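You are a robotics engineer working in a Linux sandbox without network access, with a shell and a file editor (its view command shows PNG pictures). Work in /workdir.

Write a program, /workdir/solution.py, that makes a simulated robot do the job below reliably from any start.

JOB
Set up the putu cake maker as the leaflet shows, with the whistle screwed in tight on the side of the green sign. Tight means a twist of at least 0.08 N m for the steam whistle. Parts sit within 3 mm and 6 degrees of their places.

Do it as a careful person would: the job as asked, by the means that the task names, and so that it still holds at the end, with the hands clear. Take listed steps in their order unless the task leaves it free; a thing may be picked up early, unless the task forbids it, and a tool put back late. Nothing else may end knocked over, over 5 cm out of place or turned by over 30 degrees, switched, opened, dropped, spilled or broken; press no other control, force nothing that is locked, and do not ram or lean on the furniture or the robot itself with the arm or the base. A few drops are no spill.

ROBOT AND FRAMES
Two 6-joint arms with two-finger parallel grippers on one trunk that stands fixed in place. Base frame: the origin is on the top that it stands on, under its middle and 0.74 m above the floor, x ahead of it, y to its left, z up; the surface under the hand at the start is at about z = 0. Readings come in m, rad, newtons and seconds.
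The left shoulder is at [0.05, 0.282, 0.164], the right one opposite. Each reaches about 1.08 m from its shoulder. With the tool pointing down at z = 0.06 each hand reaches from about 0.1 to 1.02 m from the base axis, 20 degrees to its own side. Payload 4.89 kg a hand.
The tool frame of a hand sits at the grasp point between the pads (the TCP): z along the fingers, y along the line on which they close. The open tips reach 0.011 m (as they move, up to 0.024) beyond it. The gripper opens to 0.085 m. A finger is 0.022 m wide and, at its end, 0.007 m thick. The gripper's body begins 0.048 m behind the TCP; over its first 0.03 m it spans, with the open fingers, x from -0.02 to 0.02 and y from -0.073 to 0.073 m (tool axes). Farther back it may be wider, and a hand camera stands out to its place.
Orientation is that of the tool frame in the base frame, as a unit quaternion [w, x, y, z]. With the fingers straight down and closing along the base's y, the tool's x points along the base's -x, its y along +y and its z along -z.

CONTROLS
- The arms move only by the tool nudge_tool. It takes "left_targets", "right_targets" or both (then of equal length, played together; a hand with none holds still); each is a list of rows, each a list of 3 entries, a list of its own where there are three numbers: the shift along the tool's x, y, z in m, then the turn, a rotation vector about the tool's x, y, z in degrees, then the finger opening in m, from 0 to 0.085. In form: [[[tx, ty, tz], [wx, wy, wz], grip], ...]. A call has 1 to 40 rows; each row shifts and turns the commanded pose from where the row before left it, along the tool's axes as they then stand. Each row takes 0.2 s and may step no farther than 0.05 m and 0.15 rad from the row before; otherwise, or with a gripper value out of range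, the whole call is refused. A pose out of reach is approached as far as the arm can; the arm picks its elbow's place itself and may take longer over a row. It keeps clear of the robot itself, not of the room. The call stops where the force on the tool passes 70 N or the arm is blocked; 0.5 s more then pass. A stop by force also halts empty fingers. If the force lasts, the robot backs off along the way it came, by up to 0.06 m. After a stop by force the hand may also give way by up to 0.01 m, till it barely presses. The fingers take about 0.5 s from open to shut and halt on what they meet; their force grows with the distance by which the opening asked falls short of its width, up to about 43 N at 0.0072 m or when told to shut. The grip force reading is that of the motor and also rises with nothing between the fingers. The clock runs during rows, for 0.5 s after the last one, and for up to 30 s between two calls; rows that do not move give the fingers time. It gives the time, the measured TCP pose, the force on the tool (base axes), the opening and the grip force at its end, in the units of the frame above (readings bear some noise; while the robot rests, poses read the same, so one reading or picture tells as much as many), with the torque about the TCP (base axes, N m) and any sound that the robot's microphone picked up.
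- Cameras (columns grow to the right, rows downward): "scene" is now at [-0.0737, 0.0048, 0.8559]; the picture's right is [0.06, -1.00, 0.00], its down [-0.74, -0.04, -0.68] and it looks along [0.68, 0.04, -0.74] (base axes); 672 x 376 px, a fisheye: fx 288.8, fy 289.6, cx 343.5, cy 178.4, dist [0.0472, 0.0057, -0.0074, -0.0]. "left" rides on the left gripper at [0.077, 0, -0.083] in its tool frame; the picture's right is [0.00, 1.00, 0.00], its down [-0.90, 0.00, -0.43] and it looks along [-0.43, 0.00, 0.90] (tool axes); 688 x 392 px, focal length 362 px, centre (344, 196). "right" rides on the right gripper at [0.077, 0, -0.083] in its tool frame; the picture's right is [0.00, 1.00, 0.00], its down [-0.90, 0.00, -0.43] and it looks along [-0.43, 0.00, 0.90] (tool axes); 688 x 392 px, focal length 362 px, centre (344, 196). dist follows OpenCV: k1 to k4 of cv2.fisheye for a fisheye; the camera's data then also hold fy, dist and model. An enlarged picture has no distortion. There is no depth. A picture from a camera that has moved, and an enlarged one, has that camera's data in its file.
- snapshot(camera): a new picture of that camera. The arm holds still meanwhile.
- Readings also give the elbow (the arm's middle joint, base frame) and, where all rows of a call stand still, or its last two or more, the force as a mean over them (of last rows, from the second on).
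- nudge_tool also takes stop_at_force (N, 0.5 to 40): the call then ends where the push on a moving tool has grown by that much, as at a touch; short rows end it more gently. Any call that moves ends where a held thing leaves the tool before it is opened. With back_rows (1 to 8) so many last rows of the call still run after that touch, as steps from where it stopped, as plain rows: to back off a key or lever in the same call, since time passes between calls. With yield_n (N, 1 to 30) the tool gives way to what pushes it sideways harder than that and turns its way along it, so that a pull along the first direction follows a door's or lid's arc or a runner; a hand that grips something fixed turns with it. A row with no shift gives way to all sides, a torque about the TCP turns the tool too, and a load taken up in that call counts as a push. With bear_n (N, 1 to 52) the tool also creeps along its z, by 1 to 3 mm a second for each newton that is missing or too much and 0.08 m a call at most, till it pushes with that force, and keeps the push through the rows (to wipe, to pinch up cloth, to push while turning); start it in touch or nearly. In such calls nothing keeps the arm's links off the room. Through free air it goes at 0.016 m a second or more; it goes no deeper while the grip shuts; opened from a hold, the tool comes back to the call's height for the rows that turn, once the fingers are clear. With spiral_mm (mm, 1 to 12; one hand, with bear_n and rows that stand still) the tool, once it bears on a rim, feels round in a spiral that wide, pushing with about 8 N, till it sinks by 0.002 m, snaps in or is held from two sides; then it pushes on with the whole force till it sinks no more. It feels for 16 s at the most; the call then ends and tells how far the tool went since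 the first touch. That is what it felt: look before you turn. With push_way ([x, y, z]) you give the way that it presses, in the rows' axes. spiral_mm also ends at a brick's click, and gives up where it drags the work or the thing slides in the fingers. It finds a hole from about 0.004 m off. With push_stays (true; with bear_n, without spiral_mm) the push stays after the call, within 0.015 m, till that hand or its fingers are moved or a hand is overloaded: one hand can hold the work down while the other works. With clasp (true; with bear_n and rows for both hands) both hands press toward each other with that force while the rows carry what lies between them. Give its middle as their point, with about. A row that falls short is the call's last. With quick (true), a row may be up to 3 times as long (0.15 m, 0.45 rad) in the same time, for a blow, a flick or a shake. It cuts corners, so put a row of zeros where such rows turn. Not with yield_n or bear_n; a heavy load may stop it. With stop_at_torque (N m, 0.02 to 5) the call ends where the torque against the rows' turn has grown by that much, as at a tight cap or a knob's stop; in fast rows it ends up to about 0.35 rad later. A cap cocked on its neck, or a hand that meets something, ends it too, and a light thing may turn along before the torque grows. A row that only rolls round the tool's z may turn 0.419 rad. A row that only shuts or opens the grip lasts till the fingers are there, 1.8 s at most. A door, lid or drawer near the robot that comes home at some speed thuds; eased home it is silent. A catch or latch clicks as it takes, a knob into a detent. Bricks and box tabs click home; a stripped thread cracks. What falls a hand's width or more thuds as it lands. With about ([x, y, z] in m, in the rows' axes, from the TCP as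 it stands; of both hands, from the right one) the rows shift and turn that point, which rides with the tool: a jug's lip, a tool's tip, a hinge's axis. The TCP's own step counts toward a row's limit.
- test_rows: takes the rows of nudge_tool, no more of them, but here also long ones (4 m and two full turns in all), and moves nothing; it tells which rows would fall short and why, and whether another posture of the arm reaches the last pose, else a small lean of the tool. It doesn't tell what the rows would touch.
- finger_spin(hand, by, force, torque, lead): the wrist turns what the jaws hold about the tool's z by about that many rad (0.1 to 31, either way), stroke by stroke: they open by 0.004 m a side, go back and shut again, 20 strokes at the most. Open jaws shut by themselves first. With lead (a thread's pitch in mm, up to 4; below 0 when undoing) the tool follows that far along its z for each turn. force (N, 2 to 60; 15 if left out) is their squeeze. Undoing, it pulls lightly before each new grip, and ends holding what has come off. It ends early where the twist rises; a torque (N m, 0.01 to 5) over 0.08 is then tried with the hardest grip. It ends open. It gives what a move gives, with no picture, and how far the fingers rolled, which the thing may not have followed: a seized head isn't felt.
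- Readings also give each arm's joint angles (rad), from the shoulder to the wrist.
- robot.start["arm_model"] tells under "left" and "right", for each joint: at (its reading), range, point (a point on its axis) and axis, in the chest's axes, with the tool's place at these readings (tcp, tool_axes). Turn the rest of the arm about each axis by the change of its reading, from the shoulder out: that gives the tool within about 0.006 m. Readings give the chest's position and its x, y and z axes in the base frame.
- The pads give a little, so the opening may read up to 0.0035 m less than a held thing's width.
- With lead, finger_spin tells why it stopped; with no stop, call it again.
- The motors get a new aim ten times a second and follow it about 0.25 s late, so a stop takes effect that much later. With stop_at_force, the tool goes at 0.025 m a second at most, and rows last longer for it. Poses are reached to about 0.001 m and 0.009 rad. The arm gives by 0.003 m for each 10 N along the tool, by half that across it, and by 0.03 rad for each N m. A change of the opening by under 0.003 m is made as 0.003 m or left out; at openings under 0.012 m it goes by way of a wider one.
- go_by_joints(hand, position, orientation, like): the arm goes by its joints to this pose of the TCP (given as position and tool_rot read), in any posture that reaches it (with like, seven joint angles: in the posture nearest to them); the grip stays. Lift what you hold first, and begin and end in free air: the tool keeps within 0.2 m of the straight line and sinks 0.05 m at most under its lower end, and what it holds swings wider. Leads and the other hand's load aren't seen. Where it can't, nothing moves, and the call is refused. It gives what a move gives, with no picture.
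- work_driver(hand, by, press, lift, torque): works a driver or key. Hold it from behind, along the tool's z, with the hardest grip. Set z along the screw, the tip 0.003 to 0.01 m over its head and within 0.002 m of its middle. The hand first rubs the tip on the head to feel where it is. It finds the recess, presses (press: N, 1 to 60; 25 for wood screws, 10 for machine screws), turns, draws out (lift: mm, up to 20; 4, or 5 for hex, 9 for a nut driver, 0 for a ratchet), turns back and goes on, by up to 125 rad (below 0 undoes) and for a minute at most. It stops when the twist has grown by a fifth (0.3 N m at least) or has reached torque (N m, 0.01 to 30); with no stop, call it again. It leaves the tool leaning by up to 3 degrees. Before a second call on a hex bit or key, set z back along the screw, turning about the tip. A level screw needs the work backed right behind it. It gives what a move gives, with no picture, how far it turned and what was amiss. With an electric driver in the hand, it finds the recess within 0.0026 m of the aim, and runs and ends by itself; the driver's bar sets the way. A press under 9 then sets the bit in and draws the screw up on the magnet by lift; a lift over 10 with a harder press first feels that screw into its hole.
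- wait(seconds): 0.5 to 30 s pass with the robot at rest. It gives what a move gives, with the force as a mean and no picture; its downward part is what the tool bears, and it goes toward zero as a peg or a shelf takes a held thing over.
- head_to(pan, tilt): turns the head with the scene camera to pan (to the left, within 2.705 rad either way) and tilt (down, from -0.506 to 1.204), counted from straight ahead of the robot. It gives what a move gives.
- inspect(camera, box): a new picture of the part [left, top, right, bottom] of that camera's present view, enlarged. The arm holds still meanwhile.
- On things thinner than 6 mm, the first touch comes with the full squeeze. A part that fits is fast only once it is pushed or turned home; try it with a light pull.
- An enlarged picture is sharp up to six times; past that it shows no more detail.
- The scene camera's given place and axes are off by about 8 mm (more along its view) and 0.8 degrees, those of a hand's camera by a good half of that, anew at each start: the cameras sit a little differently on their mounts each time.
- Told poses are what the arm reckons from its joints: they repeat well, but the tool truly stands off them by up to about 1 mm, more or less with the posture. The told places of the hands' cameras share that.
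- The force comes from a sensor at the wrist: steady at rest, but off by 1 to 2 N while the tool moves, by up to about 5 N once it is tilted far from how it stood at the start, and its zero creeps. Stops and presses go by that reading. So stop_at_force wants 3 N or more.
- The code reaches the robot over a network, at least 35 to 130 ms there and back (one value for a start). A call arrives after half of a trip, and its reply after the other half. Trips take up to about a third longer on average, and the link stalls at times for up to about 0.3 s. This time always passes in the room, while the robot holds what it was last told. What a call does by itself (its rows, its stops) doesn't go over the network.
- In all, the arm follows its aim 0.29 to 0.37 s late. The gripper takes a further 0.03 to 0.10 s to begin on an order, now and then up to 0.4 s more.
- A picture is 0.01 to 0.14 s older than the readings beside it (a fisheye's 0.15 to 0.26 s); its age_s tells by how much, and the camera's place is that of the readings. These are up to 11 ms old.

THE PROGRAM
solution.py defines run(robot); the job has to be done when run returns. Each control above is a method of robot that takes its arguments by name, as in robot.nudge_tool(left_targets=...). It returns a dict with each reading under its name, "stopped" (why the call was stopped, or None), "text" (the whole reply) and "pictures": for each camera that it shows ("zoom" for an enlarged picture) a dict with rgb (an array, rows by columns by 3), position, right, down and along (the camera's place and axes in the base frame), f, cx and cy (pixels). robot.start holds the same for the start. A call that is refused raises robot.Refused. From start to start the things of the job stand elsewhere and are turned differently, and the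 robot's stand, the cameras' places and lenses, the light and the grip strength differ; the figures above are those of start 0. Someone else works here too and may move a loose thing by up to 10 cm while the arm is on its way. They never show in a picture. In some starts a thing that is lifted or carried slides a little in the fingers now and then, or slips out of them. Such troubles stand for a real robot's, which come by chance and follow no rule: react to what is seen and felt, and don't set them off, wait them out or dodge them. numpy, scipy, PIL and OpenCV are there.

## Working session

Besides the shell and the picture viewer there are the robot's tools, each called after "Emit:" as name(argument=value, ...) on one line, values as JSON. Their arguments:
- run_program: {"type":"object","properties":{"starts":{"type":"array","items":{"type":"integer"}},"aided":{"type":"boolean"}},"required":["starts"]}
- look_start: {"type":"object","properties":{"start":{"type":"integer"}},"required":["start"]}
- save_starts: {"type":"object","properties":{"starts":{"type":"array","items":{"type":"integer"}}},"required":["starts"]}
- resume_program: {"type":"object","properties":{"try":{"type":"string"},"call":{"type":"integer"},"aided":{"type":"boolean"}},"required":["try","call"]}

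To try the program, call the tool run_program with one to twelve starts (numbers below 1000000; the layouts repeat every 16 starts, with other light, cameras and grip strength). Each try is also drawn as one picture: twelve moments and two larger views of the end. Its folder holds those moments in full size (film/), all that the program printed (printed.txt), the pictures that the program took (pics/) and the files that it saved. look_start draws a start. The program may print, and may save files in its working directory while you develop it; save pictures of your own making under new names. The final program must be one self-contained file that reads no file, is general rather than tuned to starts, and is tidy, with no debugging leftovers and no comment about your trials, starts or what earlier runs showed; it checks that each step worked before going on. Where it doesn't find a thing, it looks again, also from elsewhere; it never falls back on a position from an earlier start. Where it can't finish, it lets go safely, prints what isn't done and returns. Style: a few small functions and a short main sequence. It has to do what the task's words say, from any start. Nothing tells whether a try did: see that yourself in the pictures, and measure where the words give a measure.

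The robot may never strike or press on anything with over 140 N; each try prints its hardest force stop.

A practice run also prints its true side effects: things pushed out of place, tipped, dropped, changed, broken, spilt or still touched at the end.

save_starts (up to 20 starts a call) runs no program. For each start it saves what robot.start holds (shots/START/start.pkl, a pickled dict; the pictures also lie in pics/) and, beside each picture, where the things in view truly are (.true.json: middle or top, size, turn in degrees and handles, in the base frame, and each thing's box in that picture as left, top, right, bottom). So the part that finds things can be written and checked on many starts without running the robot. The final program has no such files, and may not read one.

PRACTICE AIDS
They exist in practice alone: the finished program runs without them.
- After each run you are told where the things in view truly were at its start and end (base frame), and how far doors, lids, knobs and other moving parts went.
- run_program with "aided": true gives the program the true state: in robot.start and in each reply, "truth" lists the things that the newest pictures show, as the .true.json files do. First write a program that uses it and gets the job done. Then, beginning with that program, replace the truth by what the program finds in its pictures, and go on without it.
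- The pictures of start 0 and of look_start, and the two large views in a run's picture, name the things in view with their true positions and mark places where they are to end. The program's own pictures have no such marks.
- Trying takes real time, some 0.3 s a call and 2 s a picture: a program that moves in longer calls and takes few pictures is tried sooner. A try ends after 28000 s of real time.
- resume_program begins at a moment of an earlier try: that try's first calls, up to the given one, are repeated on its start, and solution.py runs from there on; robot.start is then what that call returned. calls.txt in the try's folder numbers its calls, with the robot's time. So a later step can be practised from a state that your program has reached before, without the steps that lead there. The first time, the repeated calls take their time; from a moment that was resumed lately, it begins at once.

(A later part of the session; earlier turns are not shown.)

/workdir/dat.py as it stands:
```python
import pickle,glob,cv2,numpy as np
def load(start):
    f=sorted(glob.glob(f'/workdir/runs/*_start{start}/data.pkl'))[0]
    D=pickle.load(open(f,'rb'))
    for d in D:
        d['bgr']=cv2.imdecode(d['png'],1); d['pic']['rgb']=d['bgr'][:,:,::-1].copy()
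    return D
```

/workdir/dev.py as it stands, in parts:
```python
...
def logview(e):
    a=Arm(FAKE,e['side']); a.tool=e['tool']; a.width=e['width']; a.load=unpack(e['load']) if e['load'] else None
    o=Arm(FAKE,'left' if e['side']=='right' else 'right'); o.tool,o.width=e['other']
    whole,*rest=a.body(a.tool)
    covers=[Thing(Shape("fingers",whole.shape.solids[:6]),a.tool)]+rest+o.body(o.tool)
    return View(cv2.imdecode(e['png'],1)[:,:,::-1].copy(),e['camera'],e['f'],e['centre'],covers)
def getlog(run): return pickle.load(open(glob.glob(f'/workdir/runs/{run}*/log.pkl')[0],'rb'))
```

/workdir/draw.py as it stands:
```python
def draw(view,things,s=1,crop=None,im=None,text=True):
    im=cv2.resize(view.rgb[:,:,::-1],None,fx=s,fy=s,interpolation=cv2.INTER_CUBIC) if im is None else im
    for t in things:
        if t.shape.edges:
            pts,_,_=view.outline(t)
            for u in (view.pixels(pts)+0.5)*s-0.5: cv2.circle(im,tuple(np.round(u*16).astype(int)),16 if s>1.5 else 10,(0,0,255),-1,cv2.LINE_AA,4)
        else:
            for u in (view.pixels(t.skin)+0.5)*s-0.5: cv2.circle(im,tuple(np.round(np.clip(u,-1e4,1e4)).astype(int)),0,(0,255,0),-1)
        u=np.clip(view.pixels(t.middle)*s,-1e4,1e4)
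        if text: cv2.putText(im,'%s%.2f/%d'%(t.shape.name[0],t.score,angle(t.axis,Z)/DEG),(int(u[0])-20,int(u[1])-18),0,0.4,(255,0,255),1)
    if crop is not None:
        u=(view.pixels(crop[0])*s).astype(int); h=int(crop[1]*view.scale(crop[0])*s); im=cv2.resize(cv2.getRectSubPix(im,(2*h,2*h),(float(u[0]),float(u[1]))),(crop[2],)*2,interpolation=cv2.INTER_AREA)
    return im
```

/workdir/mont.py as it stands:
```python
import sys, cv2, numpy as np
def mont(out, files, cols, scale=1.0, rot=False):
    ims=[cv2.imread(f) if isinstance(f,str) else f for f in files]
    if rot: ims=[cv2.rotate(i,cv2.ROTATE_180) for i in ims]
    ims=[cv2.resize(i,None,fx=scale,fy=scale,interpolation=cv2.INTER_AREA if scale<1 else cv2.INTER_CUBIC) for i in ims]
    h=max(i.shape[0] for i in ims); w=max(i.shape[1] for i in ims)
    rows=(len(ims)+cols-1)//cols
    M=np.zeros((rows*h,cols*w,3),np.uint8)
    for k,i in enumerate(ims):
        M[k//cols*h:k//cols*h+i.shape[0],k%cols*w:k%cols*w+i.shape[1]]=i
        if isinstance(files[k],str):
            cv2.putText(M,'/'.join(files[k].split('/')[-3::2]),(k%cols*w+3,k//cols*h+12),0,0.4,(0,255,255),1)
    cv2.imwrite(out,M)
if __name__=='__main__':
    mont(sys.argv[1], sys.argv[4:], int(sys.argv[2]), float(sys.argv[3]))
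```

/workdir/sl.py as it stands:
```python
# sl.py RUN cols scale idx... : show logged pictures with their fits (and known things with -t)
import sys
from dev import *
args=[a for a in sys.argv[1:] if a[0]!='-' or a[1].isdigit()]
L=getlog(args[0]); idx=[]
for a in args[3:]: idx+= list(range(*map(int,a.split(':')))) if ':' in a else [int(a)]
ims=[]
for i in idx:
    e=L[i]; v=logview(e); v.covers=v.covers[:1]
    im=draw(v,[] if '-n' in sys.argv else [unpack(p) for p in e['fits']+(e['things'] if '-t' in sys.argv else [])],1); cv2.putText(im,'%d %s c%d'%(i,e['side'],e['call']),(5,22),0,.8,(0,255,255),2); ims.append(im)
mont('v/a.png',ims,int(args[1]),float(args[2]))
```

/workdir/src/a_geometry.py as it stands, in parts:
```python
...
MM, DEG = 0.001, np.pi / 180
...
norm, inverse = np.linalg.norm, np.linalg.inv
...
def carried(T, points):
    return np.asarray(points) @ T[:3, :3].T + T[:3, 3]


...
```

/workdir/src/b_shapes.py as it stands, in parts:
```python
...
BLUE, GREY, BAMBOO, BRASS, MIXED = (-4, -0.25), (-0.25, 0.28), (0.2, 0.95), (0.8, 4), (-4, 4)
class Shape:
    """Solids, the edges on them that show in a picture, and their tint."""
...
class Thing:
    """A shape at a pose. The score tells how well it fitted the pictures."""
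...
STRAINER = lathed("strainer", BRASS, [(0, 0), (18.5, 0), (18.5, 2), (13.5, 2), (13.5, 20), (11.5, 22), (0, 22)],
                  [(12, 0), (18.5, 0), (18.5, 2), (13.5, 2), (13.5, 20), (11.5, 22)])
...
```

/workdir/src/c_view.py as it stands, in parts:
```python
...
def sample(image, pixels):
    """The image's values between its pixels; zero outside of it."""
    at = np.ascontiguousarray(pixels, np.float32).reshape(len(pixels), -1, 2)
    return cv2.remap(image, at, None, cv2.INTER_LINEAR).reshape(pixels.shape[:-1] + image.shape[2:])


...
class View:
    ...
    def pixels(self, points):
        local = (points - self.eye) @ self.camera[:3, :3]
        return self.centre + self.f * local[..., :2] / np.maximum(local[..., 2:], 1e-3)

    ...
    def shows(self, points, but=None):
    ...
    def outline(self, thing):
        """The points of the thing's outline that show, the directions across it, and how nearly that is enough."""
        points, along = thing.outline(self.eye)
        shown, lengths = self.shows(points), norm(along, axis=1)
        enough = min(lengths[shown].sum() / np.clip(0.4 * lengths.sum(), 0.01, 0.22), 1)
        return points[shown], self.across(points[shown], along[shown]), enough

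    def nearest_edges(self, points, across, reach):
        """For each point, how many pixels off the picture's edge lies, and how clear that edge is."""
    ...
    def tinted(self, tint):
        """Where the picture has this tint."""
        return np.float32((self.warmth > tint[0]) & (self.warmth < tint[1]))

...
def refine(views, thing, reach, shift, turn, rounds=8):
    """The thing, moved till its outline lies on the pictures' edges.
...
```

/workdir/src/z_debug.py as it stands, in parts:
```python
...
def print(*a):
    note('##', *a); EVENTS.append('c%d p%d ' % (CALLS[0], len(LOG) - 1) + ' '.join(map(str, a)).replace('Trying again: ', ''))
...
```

Emit:
run_program(starts=[5,6,11], aided=true)

```text
start 5: the program ran to its end; ended at 561 s after 281 calls; force stops 0; side effects: putu strainer0 is still touched; picture: runs/021_start5/film.png
truly, at the start (base frame, m): putu boiler middle [0.241, -0.15, 0.05], turned -104.0 degrees; boiler lid middle [0.43, -0.13, 0.03], turned -90.0 degrees; steam nozzle middle [0.22, 0.075, 0.034], turned -90.0 degrees; brass strainer middle [0.187, 0.172, 0.023], turned 151.0 degrees; steam nozzle middle [0.441, 0.234, 0.032], turned 88.0 degrees; brass strainer middle [0.296, 0.16, 0.023], turned -90.0 degrees; putu bamboo mould middle [0.282, -0.39, 0.042], turned 147.0 degrees; steam nozzle middle [0.415, 0.05, 0.033], turned 97.0 degrees; brass strainer middle [0.346, 0.227, 0.023], turned 98.0 degrees; putu bamboo mould middle [0.327, -0.484, 0.042], turned 83.0 degrees; steam nozzle middle [0.494, 0.054, 0.032], turned 54.0 degrees; brass strainer middle [0.364, 0.143, 0.023], turned -112.0 degrees; putu bamboo mould middle [0.466, -0.383, 0.042], turned 75.0 degrees; steam whistle middle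 [0.295, -0.44, 0.049], turned -90.0 degrees; putu cake maker leaflet middle [0.635, 0.11, 0.133], turned -90.0 degrees
truly, at the end (base frame, m): putu boiler middle [0.242, -0.151, 0.05], turned -104.0 degrees; boiler lid middle [0.242, -0.152, 0.095], turned -104.0 degrees; steam nozzle middle [0.268, -0.048, 0.096], turned -89.0 degrees; brass strainer middle [0.231, -0.193, 0.162], turned 137.0 degrees; putu bamboo mould middle [0.207, -0.383, 0.042], turned 137.0 degrees; steam nozzle middle [0.217, -0.255, 0.096], turned 135.0 degrees; brass strainer middle [0.269, -0.048, 0.115], turned -90.0 degrees; putu bamboo mould middle [0.282, -0.39, 0.042], turned 147.0 degrees; steam nozzle middle [0.253, -0.109, 0.096], turned 130.0 degrees; brass strainer middle [0.346, 0.227, 0.023], turned 98.0 degrees; putu bamboo mould middle [0.327, -0.484, 0.042], turned 83.0 degrees; steam nozzle middle [0.232, -0.194, 0.096], turned -5.0 degrees; brass strainer middle [0.253, -0.109, 0.115], turned 56.0 degrees; putu bamboo mould middle [0.466, -0.383, 0.042], turned 75.0 degrees; steam whistle middle [0.203, -0.142, 0.111], turned -44.0 degrees; blue work board middle [0.335, -0.13, 0.014], turned -90.0 degrees
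ollow(self.glide(self.tool, goal, step=step))
    ~~~~~~~~~~~^^^^^^^^^^^^^^^^^^^^^^^^^^^^^^^^^^^^^^^^
  File "solution.py", line 722, in follow
    if stopped := self.nudge(rows[first:first + 40]):
                  ~~~~~~~~~~^^^^^^^^^^^^^^^^^^^^^^^^
  File "solution.py", line 716, in nudge
    return self.read(self.robot.nudge_tool(**{f"{self.side}_targets": rows}, **options))
                     ~~~~~~~~~~~~~~~~~~~~~^^^^^^^^^^^^^^^^^^^^^^^^^^^^^^^^^^^^^^^^^^^^^
  File "solution.py", line 1432, in call
    if len(EVENTS) > 6 or time.time() - T0 > 1700: raise RuntimeError('dev limit')
                                                   ^^^^^^^^^^^^^^^^^^^^^^^^^^^^^^^
RuntimeError: dev limit

c97 p31 screwed True; c178 p45 the strainer doesn't show in the fingers.; c214 p52 the strainer doesn't show in the fingers.; c219 p53 the strainer doesn't show in the fingers.; c227 p55 the strainer doesn't show in the fingers.; c276 p64 the strainer doesn't show in the fingers.; c281 p65 the strainer doesn't show in the fingers.
real 1064 s, cpu 97 s, sim 561 s, calls 281, pictures 66

start 6: the program ran to its end; ended at 556 s after 262 calls; force stops 0; side effects: putu strainer3 is still touched; picture: runs/021_start6/film.png
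truly, at the start (base frame, m): putu boiler middle [0.276, -0.178, 0.05], turned -90.0 degrees; boiler lid middle [0.517, -0.3, 0.029], turned -172.0 degrees; steam nozzle middle [0.176, 0.036, 0.032], turned 127.0 degrees; brass strainer middle [0.19, 0.178, 0.023], turned -35.0 degrees; steam nozzle middle [0.418, -0.154, 0.032], turned -148.0 degrees; brass strainer middle [0.334, 0.205, 0.023], turned 53.0 degrees; putu bamboo mould middle [0.332, -0.386, 0.042], turned 12.0 degrees; steam nozzle middle [0.31, 0.093, 0.032], turned 104.0 degrees; brass strainer middle [0.467, 0.183, 0.023], turned 158.0 degrees; steam nozzle middle [0.469, -0.072, 0.032], turned 45.0 degrees; brass strainer middle [0.417, 0.096, 0.023], turned 119.0 degrees; putu bamboo mould middle [0.408, -0.428, 0.042], turned 43.0 degrees; steam whistle middle [0.296, -0.488, 0.049], turned -90.0 degrees; putu cake maker leaflet middle [0.632, 0.018, 0.133], turned -90.0 degrees; blue work board middle [0.336, -0.178, 0.014], turned -90.0 degrees
truly, at the end (base frame, m): putu boiler middle [0.276, -0.178, 0.05], turned -90.0 degrees; boiler lid middle [0.276, -0.177, 0.095], turned -90.0 degrees; steam nozzle middle [0.276, -0.071, 0.096], turned 127.0 degrees; brass strainer middle [0.19, 0.178, 0.023], turned -35.0 degrees; putu bamboo mould middle [0.181, -0.487, 0.042], turned 120.0 degrees; steam nozzle middle [0.276, -0.133, 0.096], turned -87.0 degrees; brass strainer middle [0.334, 0.205, 0.023], turned 53.0 degrees; putu bamboo mould middle [0.332, -0.386, 0.042], turned 12.0 degrees; steam nozzle middle [0.276, -0.284, 0.096], turned 149.0 degrees; brass strainer middle [0.467, 0.183, 0.023], turned 158.0 degrees; putu bamboo mould middle [0.283, -0.571, 0.042], turned 105.0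 degrees; steam nozzle middle [0.276, -0.221, 0.096], turned 0.0 degrees; brass strainer middle [0.277, -0.073, 0.16], turned 123.0 degrees; putu bamboo mould middle [0.408, -0.428, 0.042], turned 43.0 degrees; steam whistle middle [0.236, -0.178, 0.111], turned -74.0 degrees; blue work board middle [0.336, -0.178, 0.014], turned -90.0 degrees
ollow(self.glide(self.tool, goal, step=step))
    ~~~~~~~~~~~^^^^^^^^^^^^^^^^^^^^^^^^^^^^^^^^^^^^^^^^
  File "solution.py", line 722, in follow
    if stopped := self.nudge(rows[first:first + 40]):
                  ~~~~~~~~~~^^^^^^^^^^^^^^^^^^^^^^^^
  File "solution.py", line 716, in nudge
    return self.read(self.robot.nudge_tool(**{f"{self.side}_targets": rows}, **options))
                     ~~~~~~~~~~~~~~~~~~~~~^^^^^^^^^^^^^^^^^^^^^^^^^^^^^^^^^^^^^^^^^^^^^
  File "solution.py", line 1432, in call
    if len(EVENTS) > 6 or time.time() - T0 > 1700: raise RuntimeError('dev limit')
                                                   ^^^^^^^^^^^^^^^^^^^^^^^^^^^^^^^
RuntimeError: dev limit

c100 p32 screwed True; c176 p46 the strainer doesn't show in the fingers.; c193 p51 the strainer doesn't show in the fingers.; c210 p56 the strainer doesn't show in the fingers.; c227 p61 the strainer doesn't show in the fingers.; c242 p66 the strainer doesn't show in the fingers.; c262 p70 the strainer doesn't show in the fingers.
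real 1087 s, cpu 117 s, sim 556 s, calls 262, pictures 71

start 11: the program ran to its end; ended at 700 s after 338 calls; force stops 0; side effects: none; picture: runs/021_start11/film.png
truly, at the start (base frame, m): putu boiler middle [0.275, -0.13, 0.05], turned -90.0 degrees; boiler lid middle [0.43, -0.13, 0.03], turned -90.0 degrees; steam nozzle middle [0.254, 0.227, 0.032], turned -99.0 degrees; brass strainer middle [0.178, 0.09, 0.023], turned 173.0 degrees; putu bamboo mould middle [0.227, -0.384, 0.042], turned -116.0 degrees; steam nozzle middle [0.296, 0.075, 0.034], turned -90.0 degrees; brass strainer middle [0.357, 0.14, 0.023], turned -76.0 degrees; putu bamboo mould middle [0.502, -0.406, 0.042], turned -96.0 degrees; steam nozzle middle [0.358, 0.217, 0.032], turned 96.0 degrees; brass strainer middle [0.469, 0.236, 0.023], turned 174.0 degrees; putu bamboo mould middle [0.395, -0.46, 0.042], turned -78.0 degrees; steam nozzle middle [0.448, 0.075, 0.034], turned -90.0 degrees; brass strainer middle [0.486, 0.164, 0.023], turned 108.0 degrees; putu bamboo mould middle [0.426, -0.382, 0.042], turned -173.0 degrees; steam whistle middle [0.295, -0.44, 0.049], turned -90.0 degrees; putu cake maker leaflet middle [0.627, 0.107, 0.133], turned -90.0 degrees
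truly, at the end (base frame, m): putu boiler middle [0.275, -0.13, 0.05], turned -90.0 degrees; boiler lid middle [0.275, -0.13, 0.095], turned -90.0 degrees; steam nozzle middle [0.274, -0.235, 0.096], turned 132.0 degrees; brass strainer middle [0.276, -0.023, 0.115], turned 170.0 degrees; putu bamboo mould middle [0.276, -0.024, 0.136], turned 165.0 degrees; steam nozzle middle [0.275, -0.023, 0.096], turned -33.0 degrees; brass strainer middle [0.275, -0.085, 0.115], turned -77.0 degrees; putu bamboo mould middle [0.274, -0.235, 0.136], turned -141.0 degrees; steam nozzle middle [0.274, -0.173, 0.096], turned 67.0 degrees; brass strainer middle [0.274, -0.235, 0.115], turned 174.0 degrees; putu bamboo mould middle [0.274, -0.174, 0.136], turned -77.0 degrees; steam nozzle middle [0.275, -0.085, 0.096], turned -30.0 degrees; brass strainer middle [0.275, -0.173, 0.115], turned 107.0 degrees; putu bamboo mould middle [0.275, -0.084, 0.136], turned 142.0 degrees; steam whistle middle [0.235, -0.13, 0.111], turned -73.0 degrees
c97 p31 screwed True; c141 p38 the fingers missed the nozzle.; c270 p64 the mould doesn't sit.
real 1258 s, cpu 114 s, sim 700 s, calls 338, pictures 77
```

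```bash
cd /workdir; grep -h "feel\|wiggle\|measure\|put \|sits\|spin" runs/021_start11/log.txt | cut -c1-260; grep -h "measure\|wiggle" runs/021_start[56]/log.txt | cut -c1-300
python3 sl.py 021_start5 3 0.9 45 52 53; cp v/a.png v/a1.png; python3 sl.py 021_start6 3 0.9 45 46 51; cp v/a.png v/a2.png; python3 sl.py 021_start11 3 0.9 63 64 66;  python3 mont.py v/b.png 1 1 v/a1.png v/a2.png v/a.png
```

```text
c54 t95 p23 measure boiler [ 275.1 -130.2   48.7] tilt 0 yaw -90.1 score 0.65 err [ 0.1 -0.2 -1.3] (true tilt 0)
c67 t116 p25    feel went [  0.    0.  -13.3] short of goal [-0.3  0.2  5.4] [-0.3 -0.9 -2.6]
c69 t119 p25 put lid  [0. 0. 3.] [-0.2  0.1  0.4]
c70 t119 p26 sits True [0.1 0.3 0.5] 0.3 deg
c83 t141 p28    feel went [-0.1  0.2 -9.3] short of goal [-0.1  0.5  9. ] [-0.8 -0.4  0.4]
c85 t144 p28 put whistle  [  0. -40.  -9.] [0.1 0.7 4. ]
c86 t144 p29 sits True [0.7 0.4 3.6] 0.7 deg
c92 t180 p30   spin fingers rolled: 6.283 strokes: 4 [0.2342, -0.1306, 0.1401] 0.0285
c93 t208 p30   spin fingers rolled: 6.283 strokes: 4 [0.2344, -0.1307, 0.139] 0.0285
c94 t242 p30    finger_spin stopped: the twist at the wrist rose to the torque asked for [-0.6, -0.7, -1.3] [0.12, -0.09, -0.01]
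c94 t242 p30   spin fingers rolled: 5.393 strokes: 5 stopped: the twist at the wrist rose to the torque asked for [0.2341, -0.1306, 0.137] 0.0285
c97 t246 p31 sits True [ 0.6 -0.6  0.1] 0.1 deg
c112 t275 p33    feel went [  1.1   0.4 -18.2] short of goal [0.7 0.4 4.6] [ 0.6 -0.1  0.7]
c114 t278 p33 put nozzle  [-106.   -0.  -14.] [ 0.6  0.3 -0.4]
c115 t278 p34 sits True [ 0.4  0.7 -0.9] 0.6 deg
c128 t304 p36    feel went [ -0.1  -0.4 -17.4] short of goal [-0.2  0.1  5.4] [0.5 0.2 0.7]
c130 t308 p36 put nozzle  [-44.  -0. -14.] [-0.2  0.   0.4]
c131 t308 p37 sits True [ 0.3  0.7 -0.2] 0.2 deg
c169 t378 p45    feel went [  0.4   0.  -19.5] short of goal [ 0.4 -0.1  3.1] [ 0.4 -0.2  0.6]
c171 t382 p45 put nozzle  [ 44.   0. -14.] [ 0.5 -0.3 -1.9]
c172 t382 p46 sits True [-0.4  0.4 -0.5] 0.6 deg
c185 t416 p48    feel went [ -1.    0.  -17.9] short of goal [-0.2  0.2  4.7] [ 0.2  0.4 -1.4]
c187 t419 p48 put nozzle  [106.   0. -14.] [-0.1  0.  -0.3]
c188 t419 p49 sits True [-0.4  0.6 -1.3] 1.5 deg
c201 t441 p51    feel went [-0.3  0.4 -9.7] short of goal [0.  1.  9.4] [0.4 0.  1.2]
c203 t445 p51 put strainer  [-106.    0.   15.] [0.1 0.9 4.4]
c204 t445 p52 sits True [-0.3  0.4 -0.6] 0.3 deg
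c217 t469 p54    feel went [ 0.  -0.6 -9.3] short of goal [ 0.2 -0.4  9.4] [0.4 0.1 1.1]
c219 t472 p54 put strainer  [-44.   0.  15.] [ 0.3 -0.4  4.4]
c220 t472 p55 sits True [ 0.8  0.2 -1.7] 0.8 deg
c233 t498 p57    feel went [  0.7   0.4 -10. ] short of goal [0.5 0.2 9.5] [0.4 0.  1.2]
c235 t502 p57 put strainer  [44.  0. 15.] [0.5 0.2 4.5]
c236 t502 p58 sits True [ 0.2 -0.1 -1.8] 0.6 deg
c249 t529 p60    feel went [ 0.1 -0.8 -8.8] short of goal [-0.3 -0.8 10.3] [ 0.6 -0.1  1. ]
c251 t532 p60 put strainer  [106.   0.  15.] [-0.4 -0.7  5.3]
c252 t532 p61 sits True [-0.2 -0.5 -0.8] 0.5 deg
c267 t568 p63    feel went [ -0.6   0.6 -26.6] short of goal [0.2 0.8 2.3] [-0.9  0.5  0.1]
c269 t572 p63 put mould  [-106.    0.   17.] [ 0.2  1.2 -2.7]
c270 t572 p64 sits False [-0.2  1.1 -3. ] 0.9 deg
c285 t601 p66    feel went [  1.2   0.4 -24.3] short of goal [1.  0.1 4.6] [-0.1 -0.3  0.2]
c287 t604 p66 put mould  [-106.    0.   17.] [ 1.2  0.  -0.4]
c288 t604 p67 sits True [ 1.6  0.3 -1.6] 0.7 deg
c301 t632 p69    feel went [ -0.1   0.3 -26.4] short of goal [0.2 0.9 2.6] [-0.2 -0.7 -0.3]
c303 t635 p69 put mould  [-44.   0.  17.] [ 0.1  0.6 -2.4]
c304 t635 p70 sits True [ 0.1  1.  -1.9] 0.4 deg
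c317 t662 p72    feel went [  0.9  -0.6 -26.3] short of goal [ 0.8 -0.1  2.8] [-0.5 -1.1 -0.6]
c319 t666 p72 put mould  [44.  0. 17.] [ 0.9 -0.1 -2.2]
c320 t666 p73 sits True [ 0.4 -0.2 -0.9] 0.6 deg
c333 t692 p75    feel went [  0.    0.1 -24.7] short of goal [-0.3  0.1  3.9] [ 0.1 -0.9 -0.8]
c335 t696 p75 put mould  [106.   0.  17.] [-0.2  0.2 -1.1]
c336 t696 p76 sits True [-0.2  0.4 -0.5] 0.8 deg
c54 t94 p23 measure boiler [ 241.7 -150.4   48. ] tilt 0 yaw -103.8 score 0.51 err [ 0.7 -0.4 -2. ] (true tilt 0)
c131 t310 p36    nudge_tool stopped: stopped in row 1 (right hand): it sank and bears again, or is held from two sides; the commanded pose is now the measured one [0.3, -0.7, 1.3] [0.04, -0.01, 0.01]
c131 t310 p36    wiggle went [  1.5  -2.4 -11.7] short of goal right joints allow a turn about the tool's z of: [2.967, -3.142] the right tool went since the first touch: [0.0011, -0.0026, -0.0001] stopped in row 1 (right hand): it sank and bears again, or is held from two sides; the commanded pose 
c54 t100 p23 measure boiler [ 276.7 -178.3   48.3] tilt 0 yaw -90.1 score 0.65 err [ 0.7 -0.3 -1.7] (true tilt 0)
```

View /workdir/v/b.png

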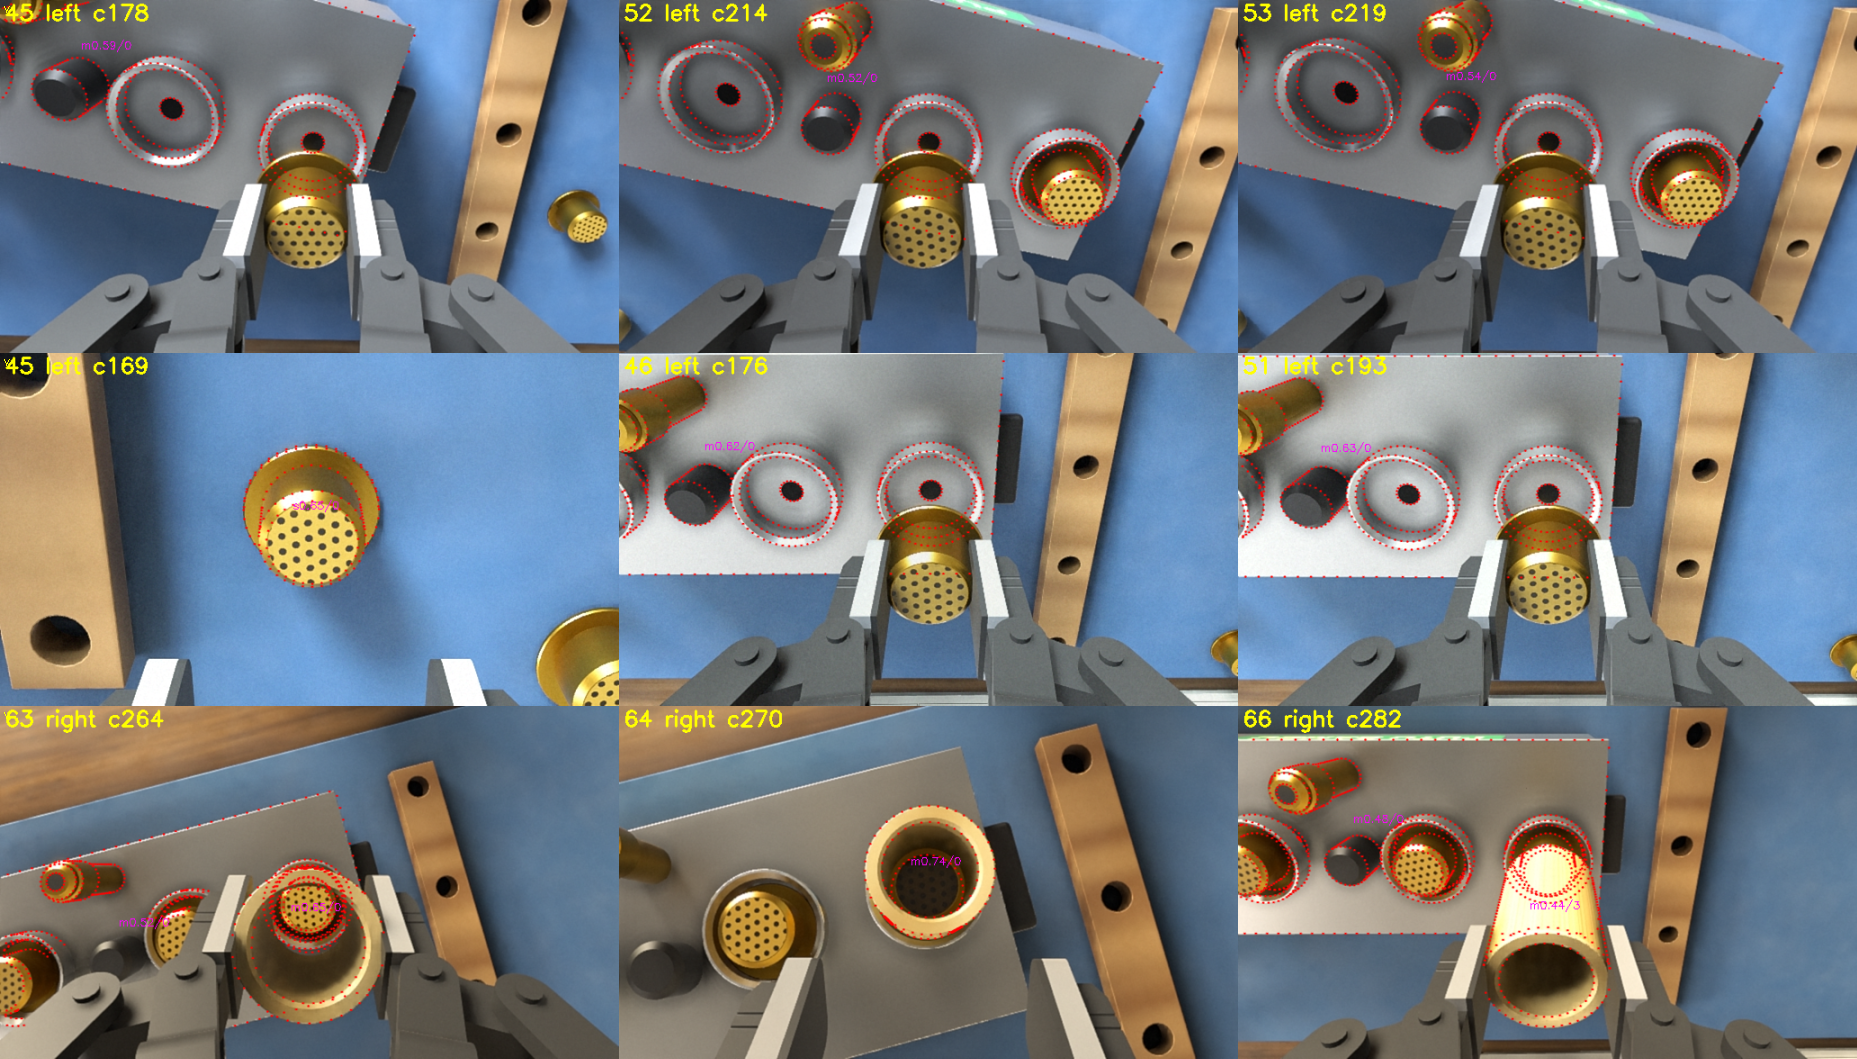

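```bash
cd /workdir && cat > t14.py <<'E'
from dev import *
ims=[]
for run in ('021_start5','021_start6','021_start11'):
    L=getlog(run); n=0
    for i,e in enumerate(L):
        if e['load'] and e['load'][0]=='strainer' and e['about'] is not None and e['size']>0.13 and norm(e['about']-e['tool'][:3,3])<0.1:
            v=logview(e); v.covers=v.covers[:1]; held=Thing(STRAINER,e['tool']@e['load'][1])
            f=refine([v],held,1.5*MM,3*MM,0.05); per=[]
            for ed in STRAINER.edges+[None]:
                sh=Shape('s',STRAINER.solids,[ed] if ed is not None else [],BRASS)
                t=Thing(sh,f.pose); pts,ac,_=v.outline(t); nfl=len(v.outline(Thing(Shape('s',STRAINER.solids,[],BRASS),f.pose))[0]) if ed is not None else 0
                pts,ac=pts[:len(pts)-nfl],ac[:len(pts)-nfl]
                if len(pts): off,clear=v.nearest_edges(pts,ac,1.3); per.append('%d:%.2f'%(len(pts),(clear*np.exp(-(off/1.3)**2/2)).mean()))
                else: per.append('-')
            core=carried(f.pose,STRAINER.core)
            print(run,i,'%.2f'%f.score,((f.middle-held.middle)*1e3).round(1),per,'tint %.2f'%sample(v.tinted(BRASS),v.pixels(core))[v.shows(core)].mean(),np.percentile(sample(v.warmth,v.pixels(core)),[10,50,90]).round(2))
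            n+=1
            if n<3: ims.append(draw(v,[f],4,(f.middle,0.024,450),text=False))
mont('v/a.png',ims,3)
E
OMP_NUM_THREADS=1 python3 t14.py
```

```text
021_start5 45 0.48 [ 0.4 -0.4 -0.1] ['-', '18:0.55', '16:0.78', '16:0.79', '34:0.54', '30:0.68', '18:0.58'] tint 0.43 [0.   0.73 1.22]
021_start5 49 0.47 [ 0.3 -0.4 -0. ] ['-', '18:0.69', '16:0.78', '16:0.79', '34:0.59', '30:0.68', '18:0.56'] tint 0.41 [0.03 0.73 1.26]
021_start5 52 0.57 [ 0.3 -0.6 -0.2] ['-', '18:0.78', '16:0.83', '16:0.77', '34:0.63', '30:0.69', '18:0.62'] tint 0.45 [0.02 0.74 1.34]
021_start5 53 0.55 [ 0.3 -0.6 -0.2] ['-', '18:0.70', '16:0.76', '16:0.77', '34:0.57', '30:0.72', '18:0.56'] tint 0.47 [0.04 0.76 1.34]
021_start5 54 0.55 [ 0.3 -0.6 -0.1] ['-', '18:0.69', '16:0.83', '16:0.73', '34:0.60', '30:0.70', '18:0.58'] tint 0.45 [0.03 0.76 1.35]
021_start5 55 0.41 [ 0.  -0.   0.2] ['-', '16:0.78', '16:0.79', '16:0.40', '34:0.35', '30:0.47', '18:0.54'] tint 0.53 [0.22 0.79 1.2 ]
021_start5 59 0.39 [ 0.   0.5 -0.5] ['-', '16:0.73', '16:0.71', '16:0.45', '34:0.34', '30:0.41', '18:0.59'] tint 0.54 [0.29 0.83 1.19]
021_start5 61 0.55 [ 0.3 -0.2  0.3] ['-', '17:0.73', '16:0.81', '16:0.68', '34:0.64', '30:0.68', '18:0.60'] tint 0.45 [0.2  0.75 1.46]
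021_start5 64 0.42 [0.1 0.8 0.1] ['-', '18:0.66', '16:0.87', '16:0.43', '34:0.64', '30:0.69', '18:0.84'] tint 0.34 [0.61 0.73 1.62]
021_start5 65 0.55 [0.1 0.8 0.2] ['-', '18:0.66', '16:0.90', '16:0.55', '34:0.67', '30:0.67', '18:0.80'] tint 0.44 [0.6  0.73 1.66]
021_start6 46 0.36 [ 0.7  0.9 -0.2] ['-', '18:0.61', '16:0.79', '17:0.61', '34:0.61', '30:0.64', '18:0.59'] tint 0.30 [0.15 0.67 1.34]
021_start6 51 0.36 [ 0.7  0.9 -0.3] ['-', '18:0.54', '16:0.80', '17:0.67', '34:0.62', '30:0.69', '18:0.61'] tint 0.31 [0.14 0.66 1.37]
021_start6 56 0.36 [ 0.8  1.  -0.4] ['-', '18:0.59', '16:0.79', '17:0.63', '34:0.63', '30:0.63', '18:0.57'] tint 0.31 [0.16 0.68 1.35]
021_start6 61 0.36 [ 1.6  1.  -3.7] ['-', '18:0.76', '18:0.81', '17:0.60', '34:0.63', '30:0.70', '18:0.71'] tint 0.30 [0.14 0.67 1.29]
021_start6 66 0.35 [ 1.5  1.  -3.7] ['-', '18:0.77', '18:0.82', '17:0.58', '34:0.61', '30:0.66', '18:0.61'] tint 0.30 [0.16 0.69 1.32]
021_start6 70 0.35 [ 1.6  0.9 -3.7] ['-', '18:0.72', '18:0.74', '17:0.50', '34:0.60', '30:0.70', '18:0.61'] tint 0.30 [0.18 0.68 1.39]
021_start11 51 0.58 [ 0.7 -0.2 -0.6] ['-', '18:0.63', '16:0.89', '17:0.68', '34:0.62', '30:0.65', '18:0.79'] tint 0.76 [0.62 0.88 1.58]
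021_start11 54 0.58 [ 0.  -0.5 -0.1] ['-', '18:0.72', '16:0.79', '17:0.64', '34:0.64', '30:0.67', '18:0.75'] tint 0.72 [0.71 0.88 1.58]
021_start11 57 0.55 [ 0.4 -0.2 -0.9] ['-', '18:0.65', '16:0.77', '17:0.38', '34:0.67', '30:0.65', '18:0.80'] tint 0.63 [0.53 0.87 1.66]
021_start11 60 0.57 [ 0.4 -0.4 -0.2] ['-', '17:0.63', '16:0.83', '17:0.49', '34:0.65', '30:0.69', '18:0.83'] tint 0.74 [0.66 0.85 1.75]
```

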